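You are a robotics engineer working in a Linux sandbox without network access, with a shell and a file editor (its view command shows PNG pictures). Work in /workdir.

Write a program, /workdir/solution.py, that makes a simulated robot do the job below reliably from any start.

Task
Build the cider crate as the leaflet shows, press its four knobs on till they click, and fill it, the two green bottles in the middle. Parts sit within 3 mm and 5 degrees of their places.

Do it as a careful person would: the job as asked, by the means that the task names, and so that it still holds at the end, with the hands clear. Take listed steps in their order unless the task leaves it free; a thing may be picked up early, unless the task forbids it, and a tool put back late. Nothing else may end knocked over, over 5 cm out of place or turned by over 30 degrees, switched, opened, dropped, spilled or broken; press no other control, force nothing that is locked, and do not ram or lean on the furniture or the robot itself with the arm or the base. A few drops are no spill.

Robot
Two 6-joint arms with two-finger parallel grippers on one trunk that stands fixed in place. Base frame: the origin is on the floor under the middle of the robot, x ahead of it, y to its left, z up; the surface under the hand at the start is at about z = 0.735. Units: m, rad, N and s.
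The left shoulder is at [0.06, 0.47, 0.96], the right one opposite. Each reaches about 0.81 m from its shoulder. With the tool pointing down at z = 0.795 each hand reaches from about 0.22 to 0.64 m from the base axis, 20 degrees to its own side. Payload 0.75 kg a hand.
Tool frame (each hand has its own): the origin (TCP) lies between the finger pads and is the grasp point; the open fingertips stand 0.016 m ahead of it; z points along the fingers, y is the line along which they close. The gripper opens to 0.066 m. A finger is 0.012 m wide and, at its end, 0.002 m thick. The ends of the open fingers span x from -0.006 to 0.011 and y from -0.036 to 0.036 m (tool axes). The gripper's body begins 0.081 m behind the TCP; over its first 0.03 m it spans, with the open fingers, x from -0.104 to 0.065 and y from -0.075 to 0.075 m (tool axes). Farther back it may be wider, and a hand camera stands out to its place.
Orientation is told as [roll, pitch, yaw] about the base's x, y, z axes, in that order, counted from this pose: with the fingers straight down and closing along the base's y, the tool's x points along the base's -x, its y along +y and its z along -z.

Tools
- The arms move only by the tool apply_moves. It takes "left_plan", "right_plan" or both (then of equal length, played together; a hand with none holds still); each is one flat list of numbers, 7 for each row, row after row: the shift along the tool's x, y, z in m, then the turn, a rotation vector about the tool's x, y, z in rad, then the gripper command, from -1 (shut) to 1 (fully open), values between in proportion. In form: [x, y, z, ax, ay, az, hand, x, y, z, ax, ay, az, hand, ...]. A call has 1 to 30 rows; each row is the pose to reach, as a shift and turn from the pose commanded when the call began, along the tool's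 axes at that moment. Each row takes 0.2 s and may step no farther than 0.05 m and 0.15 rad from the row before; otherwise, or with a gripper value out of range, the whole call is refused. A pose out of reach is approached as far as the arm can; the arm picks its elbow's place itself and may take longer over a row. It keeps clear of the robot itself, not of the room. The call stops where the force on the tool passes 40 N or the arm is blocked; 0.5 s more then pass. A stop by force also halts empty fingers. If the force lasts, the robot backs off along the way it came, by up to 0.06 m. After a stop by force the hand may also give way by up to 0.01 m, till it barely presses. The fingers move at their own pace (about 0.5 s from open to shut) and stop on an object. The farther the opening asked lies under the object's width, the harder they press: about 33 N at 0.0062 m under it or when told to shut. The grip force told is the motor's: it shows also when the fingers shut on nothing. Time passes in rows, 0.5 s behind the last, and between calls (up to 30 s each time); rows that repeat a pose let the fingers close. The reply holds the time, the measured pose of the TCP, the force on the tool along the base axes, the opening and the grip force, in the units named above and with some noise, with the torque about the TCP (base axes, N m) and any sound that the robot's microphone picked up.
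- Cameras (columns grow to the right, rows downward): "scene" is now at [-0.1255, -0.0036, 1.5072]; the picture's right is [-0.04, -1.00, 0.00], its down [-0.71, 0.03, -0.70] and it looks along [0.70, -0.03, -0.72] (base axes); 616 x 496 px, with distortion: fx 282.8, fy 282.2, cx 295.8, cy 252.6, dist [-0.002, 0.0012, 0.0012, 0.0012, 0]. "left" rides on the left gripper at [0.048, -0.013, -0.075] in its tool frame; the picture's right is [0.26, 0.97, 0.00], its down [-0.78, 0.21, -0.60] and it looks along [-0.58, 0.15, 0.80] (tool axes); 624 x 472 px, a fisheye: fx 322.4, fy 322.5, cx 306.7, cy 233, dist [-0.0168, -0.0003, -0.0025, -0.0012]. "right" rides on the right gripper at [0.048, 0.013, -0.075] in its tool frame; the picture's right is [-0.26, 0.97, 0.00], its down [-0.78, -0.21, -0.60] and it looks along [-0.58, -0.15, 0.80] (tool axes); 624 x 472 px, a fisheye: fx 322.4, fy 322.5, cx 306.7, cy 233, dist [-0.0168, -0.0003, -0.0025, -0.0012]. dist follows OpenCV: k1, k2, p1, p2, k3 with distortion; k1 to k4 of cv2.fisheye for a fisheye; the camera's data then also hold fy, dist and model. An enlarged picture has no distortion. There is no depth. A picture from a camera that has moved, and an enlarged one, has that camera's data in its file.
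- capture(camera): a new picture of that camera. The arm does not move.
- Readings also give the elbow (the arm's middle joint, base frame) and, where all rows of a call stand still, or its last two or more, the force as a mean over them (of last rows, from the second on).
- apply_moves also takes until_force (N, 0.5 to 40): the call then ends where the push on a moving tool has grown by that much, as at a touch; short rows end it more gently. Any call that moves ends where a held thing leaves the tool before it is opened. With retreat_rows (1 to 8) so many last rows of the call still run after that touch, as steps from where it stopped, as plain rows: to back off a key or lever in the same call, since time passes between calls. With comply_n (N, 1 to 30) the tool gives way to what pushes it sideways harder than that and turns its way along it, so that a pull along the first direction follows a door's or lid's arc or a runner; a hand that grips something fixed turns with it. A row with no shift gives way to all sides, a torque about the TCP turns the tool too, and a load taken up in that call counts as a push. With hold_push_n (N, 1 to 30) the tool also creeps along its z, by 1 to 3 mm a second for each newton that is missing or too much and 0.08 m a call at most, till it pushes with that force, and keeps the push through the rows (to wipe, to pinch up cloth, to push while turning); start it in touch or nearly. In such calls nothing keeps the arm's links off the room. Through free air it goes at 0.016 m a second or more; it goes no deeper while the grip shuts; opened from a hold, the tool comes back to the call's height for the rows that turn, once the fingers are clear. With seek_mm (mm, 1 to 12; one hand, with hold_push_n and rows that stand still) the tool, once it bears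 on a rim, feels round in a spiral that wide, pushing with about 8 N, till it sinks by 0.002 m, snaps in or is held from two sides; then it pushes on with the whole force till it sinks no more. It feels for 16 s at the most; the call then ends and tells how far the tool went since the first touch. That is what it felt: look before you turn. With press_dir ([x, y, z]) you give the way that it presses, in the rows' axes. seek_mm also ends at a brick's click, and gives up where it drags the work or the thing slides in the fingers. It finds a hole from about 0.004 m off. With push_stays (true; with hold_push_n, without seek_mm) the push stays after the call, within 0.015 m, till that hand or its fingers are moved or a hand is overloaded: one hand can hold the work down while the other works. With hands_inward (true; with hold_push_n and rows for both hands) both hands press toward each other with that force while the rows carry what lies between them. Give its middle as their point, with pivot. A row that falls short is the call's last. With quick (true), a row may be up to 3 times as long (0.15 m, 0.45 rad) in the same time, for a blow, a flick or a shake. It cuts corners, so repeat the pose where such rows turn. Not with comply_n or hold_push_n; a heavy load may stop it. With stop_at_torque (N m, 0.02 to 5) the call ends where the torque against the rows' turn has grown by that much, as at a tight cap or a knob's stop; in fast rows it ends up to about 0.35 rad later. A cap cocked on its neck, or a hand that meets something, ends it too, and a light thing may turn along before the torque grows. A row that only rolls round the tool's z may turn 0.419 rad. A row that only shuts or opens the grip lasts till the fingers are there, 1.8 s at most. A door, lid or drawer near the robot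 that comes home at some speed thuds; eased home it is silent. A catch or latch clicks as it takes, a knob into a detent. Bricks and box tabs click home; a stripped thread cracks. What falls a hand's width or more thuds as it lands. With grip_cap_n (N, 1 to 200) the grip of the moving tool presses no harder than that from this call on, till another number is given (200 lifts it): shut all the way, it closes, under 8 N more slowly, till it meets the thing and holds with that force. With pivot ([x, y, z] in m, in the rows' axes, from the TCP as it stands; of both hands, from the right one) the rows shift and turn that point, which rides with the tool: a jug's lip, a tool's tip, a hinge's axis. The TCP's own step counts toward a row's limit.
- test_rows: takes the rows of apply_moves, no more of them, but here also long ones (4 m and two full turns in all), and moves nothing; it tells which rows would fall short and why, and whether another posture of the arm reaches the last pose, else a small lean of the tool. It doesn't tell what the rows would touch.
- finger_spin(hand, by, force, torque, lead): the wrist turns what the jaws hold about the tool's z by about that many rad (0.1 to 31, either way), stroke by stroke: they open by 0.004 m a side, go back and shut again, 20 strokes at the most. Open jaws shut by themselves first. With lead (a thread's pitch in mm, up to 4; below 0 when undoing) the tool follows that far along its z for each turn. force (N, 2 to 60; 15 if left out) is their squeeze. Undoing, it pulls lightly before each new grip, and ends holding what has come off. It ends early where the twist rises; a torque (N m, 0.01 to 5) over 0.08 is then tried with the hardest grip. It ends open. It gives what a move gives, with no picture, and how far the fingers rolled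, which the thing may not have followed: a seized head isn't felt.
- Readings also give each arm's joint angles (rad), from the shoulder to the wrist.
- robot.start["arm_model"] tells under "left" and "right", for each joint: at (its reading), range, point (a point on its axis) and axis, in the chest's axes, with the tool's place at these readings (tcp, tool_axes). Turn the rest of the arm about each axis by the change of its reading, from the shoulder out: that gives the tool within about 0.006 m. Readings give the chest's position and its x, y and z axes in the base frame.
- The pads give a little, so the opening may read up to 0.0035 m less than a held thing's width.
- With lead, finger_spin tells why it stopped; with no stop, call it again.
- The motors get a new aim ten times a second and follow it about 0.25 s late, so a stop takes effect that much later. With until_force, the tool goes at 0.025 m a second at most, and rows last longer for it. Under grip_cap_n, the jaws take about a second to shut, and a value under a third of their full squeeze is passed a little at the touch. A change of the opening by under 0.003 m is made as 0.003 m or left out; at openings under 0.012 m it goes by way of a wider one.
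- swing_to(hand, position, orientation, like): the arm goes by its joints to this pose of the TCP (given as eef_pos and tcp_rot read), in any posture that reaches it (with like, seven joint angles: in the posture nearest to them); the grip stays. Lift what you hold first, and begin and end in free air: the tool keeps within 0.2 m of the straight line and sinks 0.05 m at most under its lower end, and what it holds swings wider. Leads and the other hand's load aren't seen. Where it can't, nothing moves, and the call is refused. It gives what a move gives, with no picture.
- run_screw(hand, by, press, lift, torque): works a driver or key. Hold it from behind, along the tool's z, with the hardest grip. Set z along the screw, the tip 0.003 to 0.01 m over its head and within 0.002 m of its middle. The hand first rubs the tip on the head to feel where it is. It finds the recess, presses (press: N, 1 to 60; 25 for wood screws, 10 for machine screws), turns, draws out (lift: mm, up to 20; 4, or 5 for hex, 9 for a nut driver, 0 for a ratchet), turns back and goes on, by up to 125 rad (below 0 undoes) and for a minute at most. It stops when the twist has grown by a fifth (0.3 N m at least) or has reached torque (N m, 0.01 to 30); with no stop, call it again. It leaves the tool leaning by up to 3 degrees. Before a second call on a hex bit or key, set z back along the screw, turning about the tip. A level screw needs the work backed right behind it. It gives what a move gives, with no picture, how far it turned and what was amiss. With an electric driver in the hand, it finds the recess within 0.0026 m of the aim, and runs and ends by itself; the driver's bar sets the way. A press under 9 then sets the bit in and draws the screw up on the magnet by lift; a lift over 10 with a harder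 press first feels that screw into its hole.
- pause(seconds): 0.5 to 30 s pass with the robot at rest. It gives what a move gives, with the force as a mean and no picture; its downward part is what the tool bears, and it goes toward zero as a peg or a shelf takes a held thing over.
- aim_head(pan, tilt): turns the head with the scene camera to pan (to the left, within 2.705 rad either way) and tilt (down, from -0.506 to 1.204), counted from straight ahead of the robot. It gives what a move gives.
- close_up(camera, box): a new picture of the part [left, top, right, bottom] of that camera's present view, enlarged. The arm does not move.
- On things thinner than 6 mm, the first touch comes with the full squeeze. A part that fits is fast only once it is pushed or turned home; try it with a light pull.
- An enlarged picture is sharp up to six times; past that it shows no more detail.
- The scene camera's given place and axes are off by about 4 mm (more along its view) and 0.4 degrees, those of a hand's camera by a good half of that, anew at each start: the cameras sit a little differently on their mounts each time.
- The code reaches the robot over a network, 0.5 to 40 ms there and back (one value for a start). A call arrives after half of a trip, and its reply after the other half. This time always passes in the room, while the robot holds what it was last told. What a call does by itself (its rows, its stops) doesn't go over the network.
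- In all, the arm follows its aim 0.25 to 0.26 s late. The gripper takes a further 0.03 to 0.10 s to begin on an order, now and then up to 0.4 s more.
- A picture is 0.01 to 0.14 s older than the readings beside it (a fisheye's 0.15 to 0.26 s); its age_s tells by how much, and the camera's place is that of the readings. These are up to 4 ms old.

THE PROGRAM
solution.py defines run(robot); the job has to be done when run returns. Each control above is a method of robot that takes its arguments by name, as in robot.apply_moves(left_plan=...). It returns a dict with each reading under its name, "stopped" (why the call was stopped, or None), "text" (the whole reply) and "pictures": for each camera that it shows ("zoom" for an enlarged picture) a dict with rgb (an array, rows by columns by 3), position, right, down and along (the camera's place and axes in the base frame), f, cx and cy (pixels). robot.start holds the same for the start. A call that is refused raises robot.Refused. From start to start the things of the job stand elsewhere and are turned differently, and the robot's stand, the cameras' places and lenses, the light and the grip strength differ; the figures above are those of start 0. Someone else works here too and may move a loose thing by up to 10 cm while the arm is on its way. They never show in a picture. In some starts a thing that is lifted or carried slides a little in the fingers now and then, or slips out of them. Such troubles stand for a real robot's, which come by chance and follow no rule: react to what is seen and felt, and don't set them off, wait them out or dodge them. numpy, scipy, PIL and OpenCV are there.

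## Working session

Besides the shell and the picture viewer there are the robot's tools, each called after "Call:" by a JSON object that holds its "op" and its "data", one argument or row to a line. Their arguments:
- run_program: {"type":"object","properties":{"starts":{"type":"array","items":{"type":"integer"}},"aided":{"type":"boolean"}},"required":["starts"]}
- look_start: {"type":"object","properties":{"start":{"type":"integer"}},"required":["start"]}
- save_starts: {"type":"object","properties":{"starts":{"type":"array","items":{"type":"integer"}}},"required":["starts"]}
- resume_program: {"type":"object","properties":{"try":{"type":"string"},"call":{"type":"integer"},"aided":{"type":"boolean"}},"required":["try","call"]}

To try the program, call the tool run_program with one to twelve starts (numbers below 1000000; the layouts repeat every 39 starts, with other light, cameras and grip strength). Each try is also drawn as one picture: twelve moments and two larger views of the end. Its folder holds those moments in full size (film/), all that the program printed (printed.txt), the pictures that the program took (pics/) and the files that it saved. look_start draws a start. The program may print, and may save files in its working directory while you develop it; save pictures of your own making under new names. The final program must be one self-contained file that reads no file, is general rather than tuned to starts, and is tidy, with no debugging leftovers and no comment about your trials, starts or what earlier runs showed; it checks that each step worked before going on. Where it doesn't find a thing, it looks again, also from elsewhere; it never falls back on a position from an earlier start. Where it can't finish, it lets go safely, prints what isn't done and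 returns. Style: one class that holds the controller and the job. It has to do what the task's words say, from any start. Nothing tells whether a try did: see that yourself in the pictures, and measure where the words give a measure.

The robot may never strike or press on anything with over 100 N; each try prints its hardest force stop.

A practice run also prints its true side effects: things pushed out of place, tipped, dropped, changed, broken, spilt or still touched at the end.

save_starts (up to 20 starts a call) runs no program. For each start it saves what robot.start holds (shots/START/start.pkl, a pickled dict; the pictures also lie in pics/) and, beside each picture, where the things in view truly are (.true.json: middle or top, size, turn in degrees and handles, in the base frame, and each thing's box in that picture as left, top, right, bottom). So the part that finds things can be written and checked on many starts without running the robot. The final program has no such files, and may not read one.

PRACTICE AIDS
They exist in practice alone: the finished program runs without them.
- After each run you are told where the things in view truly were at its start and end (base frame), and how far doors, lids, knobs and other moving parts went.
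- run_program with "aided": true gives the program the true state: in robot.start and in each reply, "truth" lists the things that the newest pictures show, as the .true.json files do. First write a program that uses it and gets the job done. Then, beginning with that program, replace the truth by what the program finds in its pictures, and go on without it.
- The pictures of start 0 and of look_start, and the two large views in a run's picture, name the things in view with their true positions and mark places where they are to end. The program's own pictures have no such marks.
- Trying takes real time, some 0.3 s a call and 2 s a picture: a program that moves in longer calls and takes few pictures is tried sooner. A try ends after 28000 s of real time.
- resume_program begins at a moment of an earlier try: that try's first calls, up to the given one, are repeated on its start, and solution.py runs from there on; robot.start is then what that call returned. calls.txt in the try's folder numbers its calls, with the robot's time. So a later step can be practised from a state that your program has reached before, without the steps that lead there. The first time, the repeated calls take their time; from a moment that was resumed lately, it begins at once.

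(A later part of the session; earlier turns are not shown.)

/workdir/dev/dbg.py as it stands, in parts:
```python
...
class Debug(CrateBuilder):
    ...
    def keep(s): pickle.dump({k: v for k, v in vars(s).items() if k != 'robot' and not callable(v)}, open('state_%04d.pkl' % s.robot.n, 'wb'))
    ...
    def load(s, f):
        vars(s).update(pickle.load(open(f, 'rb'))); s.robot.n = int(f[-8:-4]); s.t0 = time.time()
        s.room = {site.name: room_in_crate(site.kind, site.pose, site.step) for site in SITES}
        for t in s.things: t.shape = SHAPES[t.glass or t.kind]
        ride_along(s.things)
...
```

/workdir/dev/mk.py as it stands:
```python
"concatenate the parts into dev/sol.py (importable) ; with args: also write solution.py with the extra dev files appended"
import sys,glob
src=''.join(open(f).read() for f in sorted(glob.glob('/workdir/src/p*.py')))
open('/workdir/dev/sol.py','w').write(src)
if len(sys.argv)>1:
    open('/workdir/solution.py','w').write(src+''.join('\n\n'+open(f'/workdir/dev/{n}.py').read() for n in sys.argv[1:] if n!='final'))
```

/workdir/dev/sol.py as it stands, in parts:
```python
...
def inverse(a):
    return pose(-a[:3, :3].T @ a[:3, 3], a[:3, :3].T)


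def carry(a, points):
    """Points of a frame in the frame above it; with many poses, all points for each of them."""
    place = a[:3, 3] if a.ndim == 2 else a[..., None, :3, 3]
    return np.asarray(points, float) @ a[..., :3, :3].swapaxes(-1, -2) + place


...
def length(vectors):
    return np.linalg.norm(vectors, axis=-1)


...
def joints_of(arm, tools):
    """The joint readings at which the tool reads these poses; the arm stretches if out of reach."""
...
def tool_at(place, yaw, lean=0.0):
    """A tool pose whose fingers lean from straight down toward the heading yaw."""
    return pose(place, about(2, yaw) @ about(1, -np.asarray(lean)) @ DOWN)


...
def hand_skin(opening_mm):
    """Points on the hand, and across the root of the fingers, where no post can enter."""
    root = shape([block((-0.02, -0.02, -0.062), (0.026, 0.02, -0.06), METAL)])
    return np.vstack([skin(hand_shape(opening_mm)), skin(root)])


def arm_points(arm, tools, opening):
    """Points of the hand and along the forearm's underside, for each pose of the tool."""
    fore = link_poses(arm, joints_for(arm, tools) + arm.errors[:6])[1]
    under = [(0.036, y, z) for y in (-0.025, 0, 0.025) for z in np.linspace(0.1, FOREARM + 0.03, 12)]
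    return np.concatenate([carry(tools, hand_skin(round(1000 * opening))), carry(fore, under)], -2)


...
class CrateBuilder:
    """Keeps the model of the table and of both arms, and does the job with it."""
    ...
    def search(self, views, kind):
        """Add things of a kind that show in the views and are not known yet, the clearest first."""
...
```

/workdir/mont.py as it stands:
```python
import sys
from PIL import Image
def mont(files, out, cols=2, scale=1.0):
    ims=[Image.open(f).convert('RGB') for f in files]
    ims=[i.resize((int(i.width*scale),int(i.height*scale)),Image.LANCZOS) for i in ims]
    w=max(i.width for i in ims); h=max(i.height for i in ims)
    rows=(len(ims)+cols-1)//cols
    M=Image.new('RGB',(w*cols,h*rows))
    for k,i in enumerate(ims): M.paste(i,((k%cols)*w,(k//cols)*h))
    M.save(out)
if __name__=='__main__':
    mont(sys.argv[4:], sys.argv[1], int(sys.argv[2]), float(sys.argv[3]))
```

```bash
cd /workdir; python dev/mk.py dbg x3; python - <<'E'
import pickle,re,collections
D=sum([pickle.load(open(f'/workdir/runs/029_start{s}/keep.pkl','rb')) for s in (0,1)],[])
print(D[0][4].keys())
C=collections.Counter(re.sub(r'[-\d.]+','#',d[4]['text']) for d in D)
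for t,n in C.most_common(8): print(n,t[:600])
for d in D[:6]: print(d[:4], d[4]['text'][:400])
E
```

```text
dict_keys(['stopped', 'text', 'every row is in reach'])
352 every row is in reach
20 right hand would fall short: row #, #, #, #, #, #, #, #, #, #, #, #, #, #, #, #, #, #, #, #, #, #, #, #, # (row #: joint # at its end (# is at the shoulder); short by # m and # rad; another posture of the arm reaches the last pose)
10 right hand would fall short: row # (row #: the arm is stretched; short by # m and # rad; another posture of the arm reaches the last pose)
7 right hand would fall short: row #, #, #, #, # (row #: the arm would meet the robot's body; short by # m and # rad; no clear posture reaches the last pose from here; it does with the tool turned by [#, #, #] rad about the base axes)
6 right hand would fall short: row #, #, #, # (row #: the arm would meet the robot's body; short by # m and # rad; no clear posture reaches the last pose from here; it does with the tool turned by [#, #, #] rad about the base axes)
6 right hand would fall short: row #, #, #, #, #, #, #, # (row #: the arm would meet the robot's body; short by # m and # rad; no clear posture reaches the last pose from here; it does with the tool turned by [#, #, #] rad about the base axes)
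5 right hand would fall short: row #, #, #, #, #, # (row #: the arm would meet the robot's body; short by # m and # rad; no clear posture reaches the last pose from here; it does with the tool turned by [#, #, #] rad about the base axes)
4 right hand would fall short: row #, # (row #: the arm would meet the robot's body; short by # m and # rad; no clear posture reaches the last pose from here; it does with the tool turned by [#, #, #] rad about the base axes)
(0.29203242239620286, -0.695194160299862, 0.3803708613044834, np.float64(0.8726646259971648)) every row is in reach
(0.3331327386781963, -0.06811591088502844, -1.0526499850371085, np.float64(0.20943951023931956)) every row is in reach
(0.30312561684904205, -0.1947710380895329, 1.8328030277356273, np.float64(0.8726646259971648)) every row is in reach
(0.34463339153329053, -0.646292439235574, -2.6651093634487304, np.float64(0.4188790204786391)) every row is in reach
(0.2781226680216956, -0.4476084669259829, -1.4534822455704215, np.float64(0.20943951023931956)) every row is in reach
(0.2456667736334199, -0.14684838119645605, 3.0827094257234364, np.float64(0.0)) every row is in reach
```

```bash
cd /workdir; cat > dev/t7.py <<'E'
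import pickle,re,sys; sys.path.insert(0,'/workdir/dev')
from sol import *
np.set_printoptions(precision=3, suppress=True, linewidth=200)
D=sum([pickle.load(open(f'/workdir/runs/029_start{s}/keep.pkl','rb')) for s in (0,1)],[])
arm=Record(shoulder=np.array([.06,-.47,.96]),errors=np.zeros(21))
Z=np.arange(.97,.735,-.01); R=[]
for x,y,yaw,lean,r in D:
    t=r['text']
    if "every" in t: R.append((x,y,yaw,lean,None)); continue
    row=int(re.search(r'\(row (\d+)',t)[1]); why=re.search(r'\(row \d+: ([^;]*)',t)[1]
    if 'body' in why and row>6: R.append((x,y,yaw,lean,Z[row-6]))
    elif __name__=='__main__' and 'joint' in why and row<=6: print(why,row,joints_of(arm,tool_at((x,y,.97),yaw,lean))) if len(R)%7==0 else 0
if __name__=='__main__':
  for x,y,yaw,lean,z in sorted([r for r in R if r[4]],key=lambda r:r[1]):
    T=tool_at((x,y,z+.005),yaw,lean); P=carry(T,hand_skin(33)); P2=arm_points(arm,T,.033)
    d=length(np.maximum(np.column_stack([P2[:,0]-.18,P2[:,2]-.83]),0)); k=d.argmin()
    print('%.3f %.3f z %.3f yaw %4.0f lean %2.0f'%(x,y,z,np.degrees(yaw),np.degrees(lean)),'dist %.3f'%d[k],'at',carry(inverse(T),P2[k]),'base %.3f'%length((P2-arm.shoulder)[:,:2]).min(),'q',joints_of(arm,T)[[1,2,4]])
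E
python dev/t7.py
```

```text
joint 6 at its end (1 is at the shoulder) 5 [ 1.231  0.709  0.792  0.     1.64  -2.561]
joint 6 at its end (1 is at the shoulder) 5 [ 0.793  0.246  1.55   0.     1.346 -2.656]
joint 5, 6 at its end (1 is at the shoulder) 5 [ 0.995  0.633  0.985  0.244  1.866 -2.507]
0.228 -0.652 z 0.800 yaw  -96 lean 24 dist 0.007 at [ 0.024 -0.052 -0.046] base 0.084 q [0.044 2.645 0.468]
0.224 -0.630 z 0.800 yaw   79 lean  0 dist 0.011 at [ 0.021  0.038 -0.035] base 0.092 q [0.031 2.546 0.565]
0.227 -0.619 z 0.800 yaw -108 lean 24 dist 0.012 at [ 0.024 -0.052 -0.046] base 0.085 q [0.046 2.641 0.593]
0.249 -0.498 z 0.790 yaw   77 lean 12 dist 0.012 at [ 0.024  0.053 -0.046] base 0.072 q [0.003 2.684 0.522]
0.245 -0.376 z 0.750 yaw -122 lean  0 dist 0.005 at [-0.022 -0.057 -0.072] base 0.106 q [0.205 2.64  0.296]
0.253 -0.349 z 0.780 yaw  -77 lean 34 dist 0.003 at [ 0.026 -0.057 -0.072] base 0.167 q [0.344 2.361 0.93 ]
0.242 -0.338 z 0.760 yaw   96 lean 12 dist 0.006 at [-0.02   0.055 -0.064] base 0.109 q [0.178 2.639 0.317]
0.239 -0.305 z 0.820 yaw  -72 lean 42 dist 0.002 at [ 0.066 -0.03  -0.066] base 0.182 q [0.342 2.21  1.218]
0.243 -0.297 z 0.810 yaw  -42 lean 42 dist 0.000 at [ 0.057 -0.03  -0.066] base 0.154 q [0.284 2.391 1.002]
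0.238 -0.276 z 0.780 yaw  -49 lean  0 dist 0.003 at [ 0.024 -0.053 -0.046] base 0.132 q [0.183 2.432 0.526]
0.249 -0.255 z 0.750 yaw -100 lean 12 dist 0.002 at [ 0.019 -0.075 -0.081] base 0.193 q [0.412 2.212 0.71 ]
0.221 -0.253 z 0.810 yaw  -28 lean 12 dist 0.011 at [ 0.017 -0.027 -0.019] base 0.120 q [0.102 2.408 0.66 ]
0.311 -0.245 z 0.750 yaw  -34 lean 50 dist 0.000 at [ 0.03  -0.075 -0.115] base 0.230 q [0.647 2.13  0.999]
0.230 -0.231 z 0.820 yaw  -70 lean 34 dist 0.013 at [ 0.021 -0.038 -0.035] base 0.209 q [0.391 2.024 1.226]
0.227 -0.221 z 0.830 yaw  -76 lean 50 dist 0.000 at [ 0.066 -0.03  -0.066] base 0.253 q [0.565 1.819 1.547]
0.224 -0.207 z 0.820 yaw  -38 lean 24 dist 0.010 at [ 0.017 -0.027 -0.018] base 0.171 q [0.257 2.176 0.927]
0.244 -0.196 z 0.820 yaw  -51 lean 50 dist 0.000 at [ 0.057 -0.03  -0.066] base 0.245 q [0.556 1.889 1.38 ]
0.238 -0.193 z 0.770 yaw  -96 lean 24 dist 0.005 at [-0.019 -0.054 -0.055] base 0.245 q [0.55  1.881 1.108]
0.250 -0.193 z 0.760 yaw  -61 lean 12 dist 0.001 at [ 0.026 -0.057 -0.072] base 0.212 q [0.446 2.078 0.748]
0.246 -0.192 z 0.810 yaw  -17 lean 42 dist 0.000 at [ 0.057 -0.03  -0.066] base 0.186 q [0.369 2.218 0.936]
0.257 -0.187 z 0.760 yaw  -35 lean 24 dist 0.000 at [ 0.027 -0.059 -0.081] base 0.215 q [0.478 2.088 0.773]
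0.299 -0.186 z 0.770 yaw  -17 lean 50 dist 0.000 at [ 0.03  -0.075 -0.115] base 0.226 q [0.592 2.117 0.957]
0.241 -0.182 z 0.820 yaw  -66 lean 50 dist 0.000 at [ 0.057 -0.03  -0.066] base 0.276 q [0.651 1.692 1.545]
0.248 -0.176 z 0.770 yaw    2 lean 12 dist 0.000 at [ 0.057 -0.03  -0.066] base 0.186 q [0.358 2.196 0.515]
0.320 -0.176 z 0.740 yaw  -28 lean 50 dist 0.000 at [ 0.031 -0.018 -0.17 ] base 0.262 q [0.747 1.915 1.028]
0.244 -0.173 z 0.800 yaw  -75 lean 24 dist 0.008 at [ 0.024 -0.052 -0.046] base 0.241 q [0.492 1.849 1.151]
0.252 -0.166 z 0.790 yaw  -87 lean 50 dist 0.000 at [ 0.03  -0.075 -0.081] base 0.316 q [0.837 1.434 1.687]
0.228 -0.129 z 0.810 yaw   99 lean  0 dist 0.020 at [-0.01   0.027 -0.018] base 0.209 q [0.359 1.965 0.817]
0.227 -0.118 z 0.810 yaw  -97 lean  0 dist 0.019 at [-0.01  -0.027 -0.018] base 0.217 q [0.382 1.926 0.834]
0.259 -0.114 z 0.780 yaw  -80 lean 34 dist 0.005 at [ 0.03  -0.075 -0.081] base 0.317 q [0.8   1.397 1.473]
0.232 -0.110 z 0.830 yaw   -3 lean 50 dist 0.000 at [ 0.066 -0.03  -0.066] base 0.218 q [0.459 2.035 1.03 ]
0.288 -0.109 z 0.770 yaw   -9 lean 50 dist 0.000 at [ 0.03  -0.075 -0.115] base 0.255 q [0.671 1.914 0.972]
0.286 -0.100 z 0.750 yaw   11 lean 42 dist 0.000 at [ 0.028  0.016 -0.126] base 0.235 q [0.616 2.052 0.652]
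0.242 -0.091 z 0.760 yaw  105 lean 12 dist 0.007 at [-0.021  0.055 -0.064] base 0.235 q [0.514 1.94  0.557]
0.228 -0.089 z 0.810 yaw   64 lean  0 dist 0.016 at [ 0.017  0.027 -0.018] base 0.239 q [0.449 1.806 0.886]
0.261 -0.089 z 0.780 yaw    6 lean 24 dist 0.000 at [ 0.057  0.03  -0.066] base 0.234 q [0.499 1.932 0.642]
0.258 -0.085 z 0.780 yaw  -60 lean 34 dist 0.000 at [ 0.026 -0.056 -0.069] base 0.318 q [0.806 1.384 1.401]
0.255 -0.084 z 0.790 yaw   -1 lean 24 dist 0.000 at [ 0.066 -0.03  -0.066] base 0.239 q [0.502 1.878 0.743]
0.241 -0.079 z 0.790 yaw  -15 lean 24 dist 0.000 at [ 0.066 -0.03  -0.066] base 0.255 q [0.55  1.784 0.896]
0.236 -0.068 z 0.830 yaw   -8 lean 50 dist 0.000 at [ 0.066 -0.03  -0.066] base 0.259 q [0.583 1.784 1.144]
0.261 -0.059 z 0.770 yaw   39 lean 24 dist 0.000 at [ 0.057  0.03  -0.076] base 0.233 q [0.512 1.959 0.36 ]
0.229 -0.058 z 0.790 yaw  139 lean  0 dist 0.010 at [-0.015  0.045 -0.041] base 0.266 q [0.564 1.681 0.897]
0.250 -0.057 z 0.810 yaw  -41 lean 34 dist 0.003 at [ 0.066 -0.03  -0.066] base 0.310 q [0.736 1.404 1.349]
0.254 -0.048 z 0.770 yaw  -72 lean 24 dist 0.003 at [ 0.026 -0.057 -0.072] base 0.336 q [0.869 1.229 1.392]
0.229 -0.021 z 0.810 yaw   82 lean  0 dist 0.020 at [ 0.017  0.027 -0.018] base 0.290 q [0.62  1.493 1.028]
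0.324 0.046 z 0.750 yaw   -6 lean 50 dist 0.006 at [ 0.028 -0.026 -0.159] base 0.356 q [1.077 1.081 1.13 ]
0.252 0.048 z 0.780 yaw   39 lean 24 dist 0.000 at [ 0.048  0.03  -0.066] base 0.302 q [0.722 1.486 0.629]
0.234 0.063 z 0.820 yaw   49 lean 34 dist 0.012 at [ 0.021  0.038 -0.035] base 0.279 q [0.61  1.61  0.463]
0.268 0.065 z 0.830 yaw   32 lean 50 dist 0.000 at [ 0.066  0.02  -0.066] base 0.286 q [0.671 1.607 0.642]
0.274 0.071 z 0.830 yaw    6 lean 50 dist 0.000 at [ 0.066  0.02  -0.066] base 0.336 q [0.863 1.219 1.089]
0.229 0.074 z 0.800 yaw    2 lean 34 dist 0.000 at [ 0.057 -0.03  -0.066] base 0.347 q [0.902 1.113 1.131]
0.269 0.091 z 0.830 yaw   29 lean 50 dist 0.000 at [ 0.066  0.02  -0.066] base 0.309 q [0.755 1.437 0.718]
0.255 0.098 z 0.780 yaw   72 lean 34 dist 0.002 at [ 0.026  0.057 -0.072] base 0.309 q [0.771 1.457 0.32 ]
0.224 0.111 z 0.830 yaw   53 lean 50 dist 0.000 at [ 0.066 -0.01  -0.066] base 0.288 q [0.68  1.588 0.381]
0.236 0.128 z 0.810 yaw   28 lean 42 dist 0.000 at [ 0.022  0.042 -0.038] base 0.345 q [0.9   1.143 0.836]
0.230 0.151 z 0.820 yaw   52 lean 34 dist 0.010 at [ 0.02  0.03 -0.03] base 0.344 q [0.865 1.114 0.667]
```

```bash
cd /workdir; cat > dev/t8.py <<'E'
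from t7 import *
st=pickle.load(open('shots/0/start.pkl','rb'))
m=st['arm_model']['right']; print(np.array(m['at'])); print(np.array(m['range']).T)
b=CrateBuilder(Record(start=st)); print(b.arms['right'].joints)
best=[]
P=[(z,carry(tool_at((x,y,(z or .735)+.005),yaw,lean),hand_skin(33))) for x,y,yaw,lean,z in R]
for X in np.arange(.15,.2,.005):
  for H in np.arange(.79,.85,.005):
    def sd(p):
        d=np.column_stack([p[:,0]-X,p[:,2]-H]); return (length(np.maximum(d,0))+np.minimum(d.max(1),0)).min()
    bl=np.array([sd(p) for z,p in P if z]); fr=np.array([sd(p) for z,p in P if not z])
    best.append((bl.std(),X,H,bl.min(),bl.mean(),bl.max(),np.sort(fr)[:4]))
for r in sorted(best,key=lambda r:r[0])[:4]: print(np.array(r[:6]),r[6])
E
python dev/t8.py; dev/lg 028_start43 538 547 '^$' 150
```

```text
[ 0.467 -0.04   0.     1.663 -0.001  1.532  0.465]
[[-3.054 -1.815  0.     0.035 -3.054 -1.833 -3.054]
 [ 3.054  1.222  0.     3.107  3.054  2.199  3.054]]
[ 0.467 -0.04   1.663 -0.001  1.532  0.465]
[ 0.009  0.2    0.835 -0.039 -0.011 -0.001] [-0.076 -0.068 -0.061 -0.053]
[ 0.009  0.195  0.83  -0.034 -0.006  0.006] [-0.071 -0.063 -0.056 -0.048]
[ 0.009  0.195  0.835 -0.038 -0.009  0.004] [-0.074 -0.066 -0.061 -0.05 ]
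[ 0.009  0.2    0.84  -0.043 -0.014 -0.001] [-0.079 -0.071 -0.066 -0.055]
[540 810s] SURVEY head [1.1 -2.1 -12.4 -4.6 -4.1 4.] new [] gone [] moved [] missing []
[540 810s] REHEARSE (0.3702 0.0921 -1.1) 26.9 5s
[540 810s] REHEARSE (0.3660 0.0560 0.0) 829.8 0s
[540 810s] REHEARSE (0.3840 0.0920 15.0) 829.5 0s
[540 810s] REHEARSE (0.4560 -0.4840 30.0) 800.0 0s
[540 810s] WAY right knob (5, 0.11, -0.076) cost 1.5 lean 34 (0.3104 -0.3829 0.0) (0.4787 0.0141 0.8210 103.9)
[542 825s] r 26 rows z 104.1 miss [-23.6 -6.7 32.] [6.5 57.6 -21.5] F [1.2 1.5 5.2] open 49.7
[543 825s] look r hand [-0.7 -0. -0.1] [-0. -4.1 -2.] 27/31 0.75 all 53/60
[543 825s] knob [0.5 0.2 0.] [-0. -0. -0.] sd [1.4 1.5 0.1] 26/29 0.89
[544 826s] r 1 rows z 76.2 miss [-18.3 -14.5 26.2] [-21.2 54.9 -26.7] F [-5.4 -2.9 3.6] open 35.6
[544 826s] lower 1 calls, ends [-18.8 -14.6 53.2] [-21.2 54.9 -26.7]
[544 826s] TROUBLE RuntimeError('the fingers did not get down round a knob') 
[547 830s] r 5 rows z 153.8 miss [-8.8 -11.2 27.7] [-28.5 52.1 -11.] F [0.2 1.5 -7.3] open 49.7
```

```bash
cd /workdir; for d in runs/027_* runs/028_*; do python - $d <<'E'
import sys,re
d=sys.argv[1]; L=open(d+'/log.txt').read().split('\n'); out=[]; last=None
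for i,l in enumerate(L):
    m=re.search(r'F \[(.*?)\].*push (\d+)',l)
    if m: last=(m[2],float(m[1].split()[2]))
    if 'PRESS ' in l: last=None
    if 'heard: snap' in l:
        nx=re.search(r'F \[(.*?)\].*push (\d+)',L[i+1])
        out.append('snap[%s->%s]'%(last and '%s:%.0f'%last, '%s:%.0f'%(nx[2],float(nx[1].split()[2])) if nx else 'STOP' if 'STOPPED' in L[i-1] else 'grip'))
    elif 'STOPPED' in l and 'force' in l and 'snap' not in L[i+1]: out.append('stop[%s]'%(last and '%s:%.0f'%last))
if out: print(d[5:],*out)
E
done
```

```text
027_start1 snap[None->8:11] snap[18:19->22:23] snap[8:13->13:16] snap[None->8:12]
027_start5 snap[8:8->13:16] snap[18:25->22:24] snap[13:17->18:18] snap[None->8:14]
028_start43 snap[None->8:16] snap[13:19->18:24]
028_start49 stop[None]
028_start50 snap[None->8:12] snap[8:15->13:21] snap[8:10->13:15] snap[8:14->13:18]
028_start55 snap[None->8:12] snap[13:15->18:20] snap[None->8:11] snap[13:18->18:22]
028_start57 stop[34:35] snap[8:12->13:17] snap[None->8:14] snap[13:18->18:18] snap[30:32->STOP] stop[26:30] stop[30:36] stop[34:39] stop[34:37] stop[34:38]
028_start61 stop[30:35] snap[13:16->18:22] snap[13:18->18:24] snap[None->8:13] snap[8:12->13:19]
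028_start62 snap[None->8:12] snap[8:15->13:19] snap[13:19->grip] snap[13:17->18:20]
028_start66 snap[30:35->STOP] stop[26:30] stop[26:33] stop[18:22] stop[22:35] stop[26:33] stop[26:33]
```

```bash
cd /workdir; for s in 57 61; do echo == $s; grep -E "WAY.*knob|PRESS|snap|STOPPED" runs/028_start$s/log.txt | sed -E 's/ tilt 0.0//g; s/ 0.7350//g; s/ yaw//g; s/\[.stopped.*//; s/in row.*//' | cut -c1-120 | head -24; done; dev/lg 028_start57 522 536 '^$' 150; python mont.py v/a.jpg 1 1 runs/028_start57/look_0505.jpg runs/028_start66/look_0472.jpg
```

```text
== 57
[478 773s] WAY right knob (5, 0.11, -0.076)  cost 0.3 lean 12 (0.3600 -0.3376 -0.0) (0.5255 -0.7397 0.8210 14.9)
[502 817s] PRESS (5, 0.11, -0.076)
   !! call 516 apply_moves STOPPED stopped 
[517 832s] PRESSED False
[525 842s] PRESS (5, 0.11, -0.076)
   ~~ call 534 heard: snap 
[536 857s] PRESSED True
[536 857s] WAY right knob (5, 0.11, 0.076)  cost 0.6 lean 0 (0.2903 -0.3451 -0.0) (0.5232 -0.5862 0.8210 -0.0)
[559 899s] PRESS (5, 0.11, 0.076)
   ~~ call 566 heard: snap 
[568 908s] PRESSED True
[568 908s] WAY right knob (5, -0.11, -0.076)  cost 0.7 lean 12 (0.3338 -0.5154 0.0) (0.3031 -0.7379 0.8210 -0.2)
[588 940s] PRESS (5, -0.11, -0.076)
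   ~~ call 597 heard: snap 
[599 951s] PRESSED True
[599 951s] WAY right knob (5, -0.11, 0.076)  cost 1.1 lean 12 (0.2809 -0.4192 0.0) (0.3036 -0.5855 0.8210 134.7)
[623 993s] PRESS (5, -0.11, 0.076)
   !! call 636 apply_moves STOPPED stopped 
   ~~ call 636 heard: snap 
[637 1007s] PRESSED True
[645 1017s] PRESS (5, -0.11, 0.076)
   !! call 657 apply_moves STOPPED stopped 
[658 1033s] PRESSED False
[665 1040s] PRESS (5, -0.11, 0.076)
== 61
[433 658s] WAY left knob (5, -0.11, -0.076)  cost 1.6 lean 42 (0.3561 -0.1337 -0.0) (0.4920 0.2009 0.8210 -31.1)
[458 694s] PRESS (5, -0.11, -0.076)
   !! call 471 apply_moves STOPPED stopped 
[472 709s] PRESSED False
[480 720s] PRESS (5, -0.11, -0.076)
   ~~ call 490 heard: snap 
[492 739s] PRESSED True
[492 739s] WAY right knob (5, 0.11, -0.076)  cost 2.8 lean 42 (0.5006 -0.3381 -0.0) (0.2715 0.2050 0.8209 -15.9)
[519 789s] PRESS (5, 0.11, -0.076)
   ~~ call 531 heard: snap 
[533 815s] PRESSED True
[533 815s] WAY right knob (5, -0.11, 0.076)  cost 1.5 lean 42 (0.3616 -0.1915 -0.0) (0.4889 0.0496 0.8209 59.1)
[556 853s] PRESS (5, -0.11, 0.076)
   ~~ call 566 heard: snap 
[568 878s] PRESSED True
[568 878s] WAY right knob (5, 0.11, 0.076)  cost 0.5 lean 12 (0.3076 -0.2885 -0.0) (0.2694 0.0531 0.8209 74.4)
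[594 919s] PRESS (5, 0.11, 0.076)
   ~~ call 602 heard: snap 
[604 930s] PRESSED True
[522 842s] r 21 rows z 306.4 miss [0.1 2.5 1.4] [2.2 -7. -3.1] F [6.4 -3. 3.4] open 14.0
[525 842s] SURVEY head [-0.7 -3.6 -1.3 -7.7 4.5 -5.1] new [] gone [] moved [] missing []
[525 842s] PRESS (5, 0.11, -0.076)
[527 849s] r 23 rows z 148.1 miss [1.2 -1.2 0.1] [1.7 -0.3 -5.] F [-12.1 7.3 -0.3] open 35.9
[529 849s] look r hand [-0.1 -0. -0.] [-0.1 0.5 1.1] 13/34 0.43 all 1875/2216 REFUTED ['short 17/53 0.31']
[529 849s] crate [-0.4 0. -0.] [0. 0. 0.4] sd [0.1 0.1 0.] 989/1182 0.73
[530 850s] r 1 rows z 137.1 miss [-0.2 -0.6 0.2] [0.5 1.9 2.6] F [3.2 -1.6 3.7] open 0.0
[531 851s] r 1 rows z 132.8 miss [-0.8 -0.2 0.9] [0.1 1. 2.9] F [2. -1. 3.7] open 0.0
[532 852s] r 1 rows z 126.0 miss [0.4 -0.5 0.] [-2.6 0.2 3.1] F [1.4 -0.8 3.8] open 0.0
[532 852s] lower 3 calls, ends [0.4 -0.6 0.] [-2.6 0.2 3.1]
[533 854s] r 1 ROWS z 124.7 miss [-0.3 -0. -1.3] [-1.8 0.9 0.] F [2. -1.1 12.3] open 0.0 push 8
 ~~ call 534 heard: snap ['stopped', 'text', 'time', 'chest position', 'chest axes', 'head pan, tilt', 'heard', 'stops so far', 'truth', 'pictures']
[534 855s] r 1 ROWS z 124.5 miss [-0.3 -0.1 -1.5] [-2.7 -0.8 0.1] F [3.6 -0.7 17.4] open 0.0 push 13
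[535 856s] r 1 ROWS z 125.4 miss [-0.5 -0.1 -0.6] [-2.7 1.4 -0.] F [-4. 1.6 4.2] open 0.0
[536 857s] r 3 rows z 144.8 miss [-1.2 0.7 -5.7] [5.9 9.3 -0.9] F [1.3 -0.9 -6.1] open 0.0
[536 857s] PRESSED True
[536 857s] REHEARSE (0.4131 -0.6622 -0.0) 14.5 2s
[536 857s] REHEARSE (0.4560 -0.6640 0.0) 927.8 0s
[536 857s] REHEARSE (0.5100 -0.6280 15.0) 927.8 0s
[536 857s] REHEARSE (0.4920 -0.6640 0.0) 927.8 0s
[536 857s] WAY right knob (5, 0.11, 0.076) cost 0.6 lean 0 (0.2903 -0.3451 -0.0) (0.5232 -0.5862 0.8210 -0.0)
```

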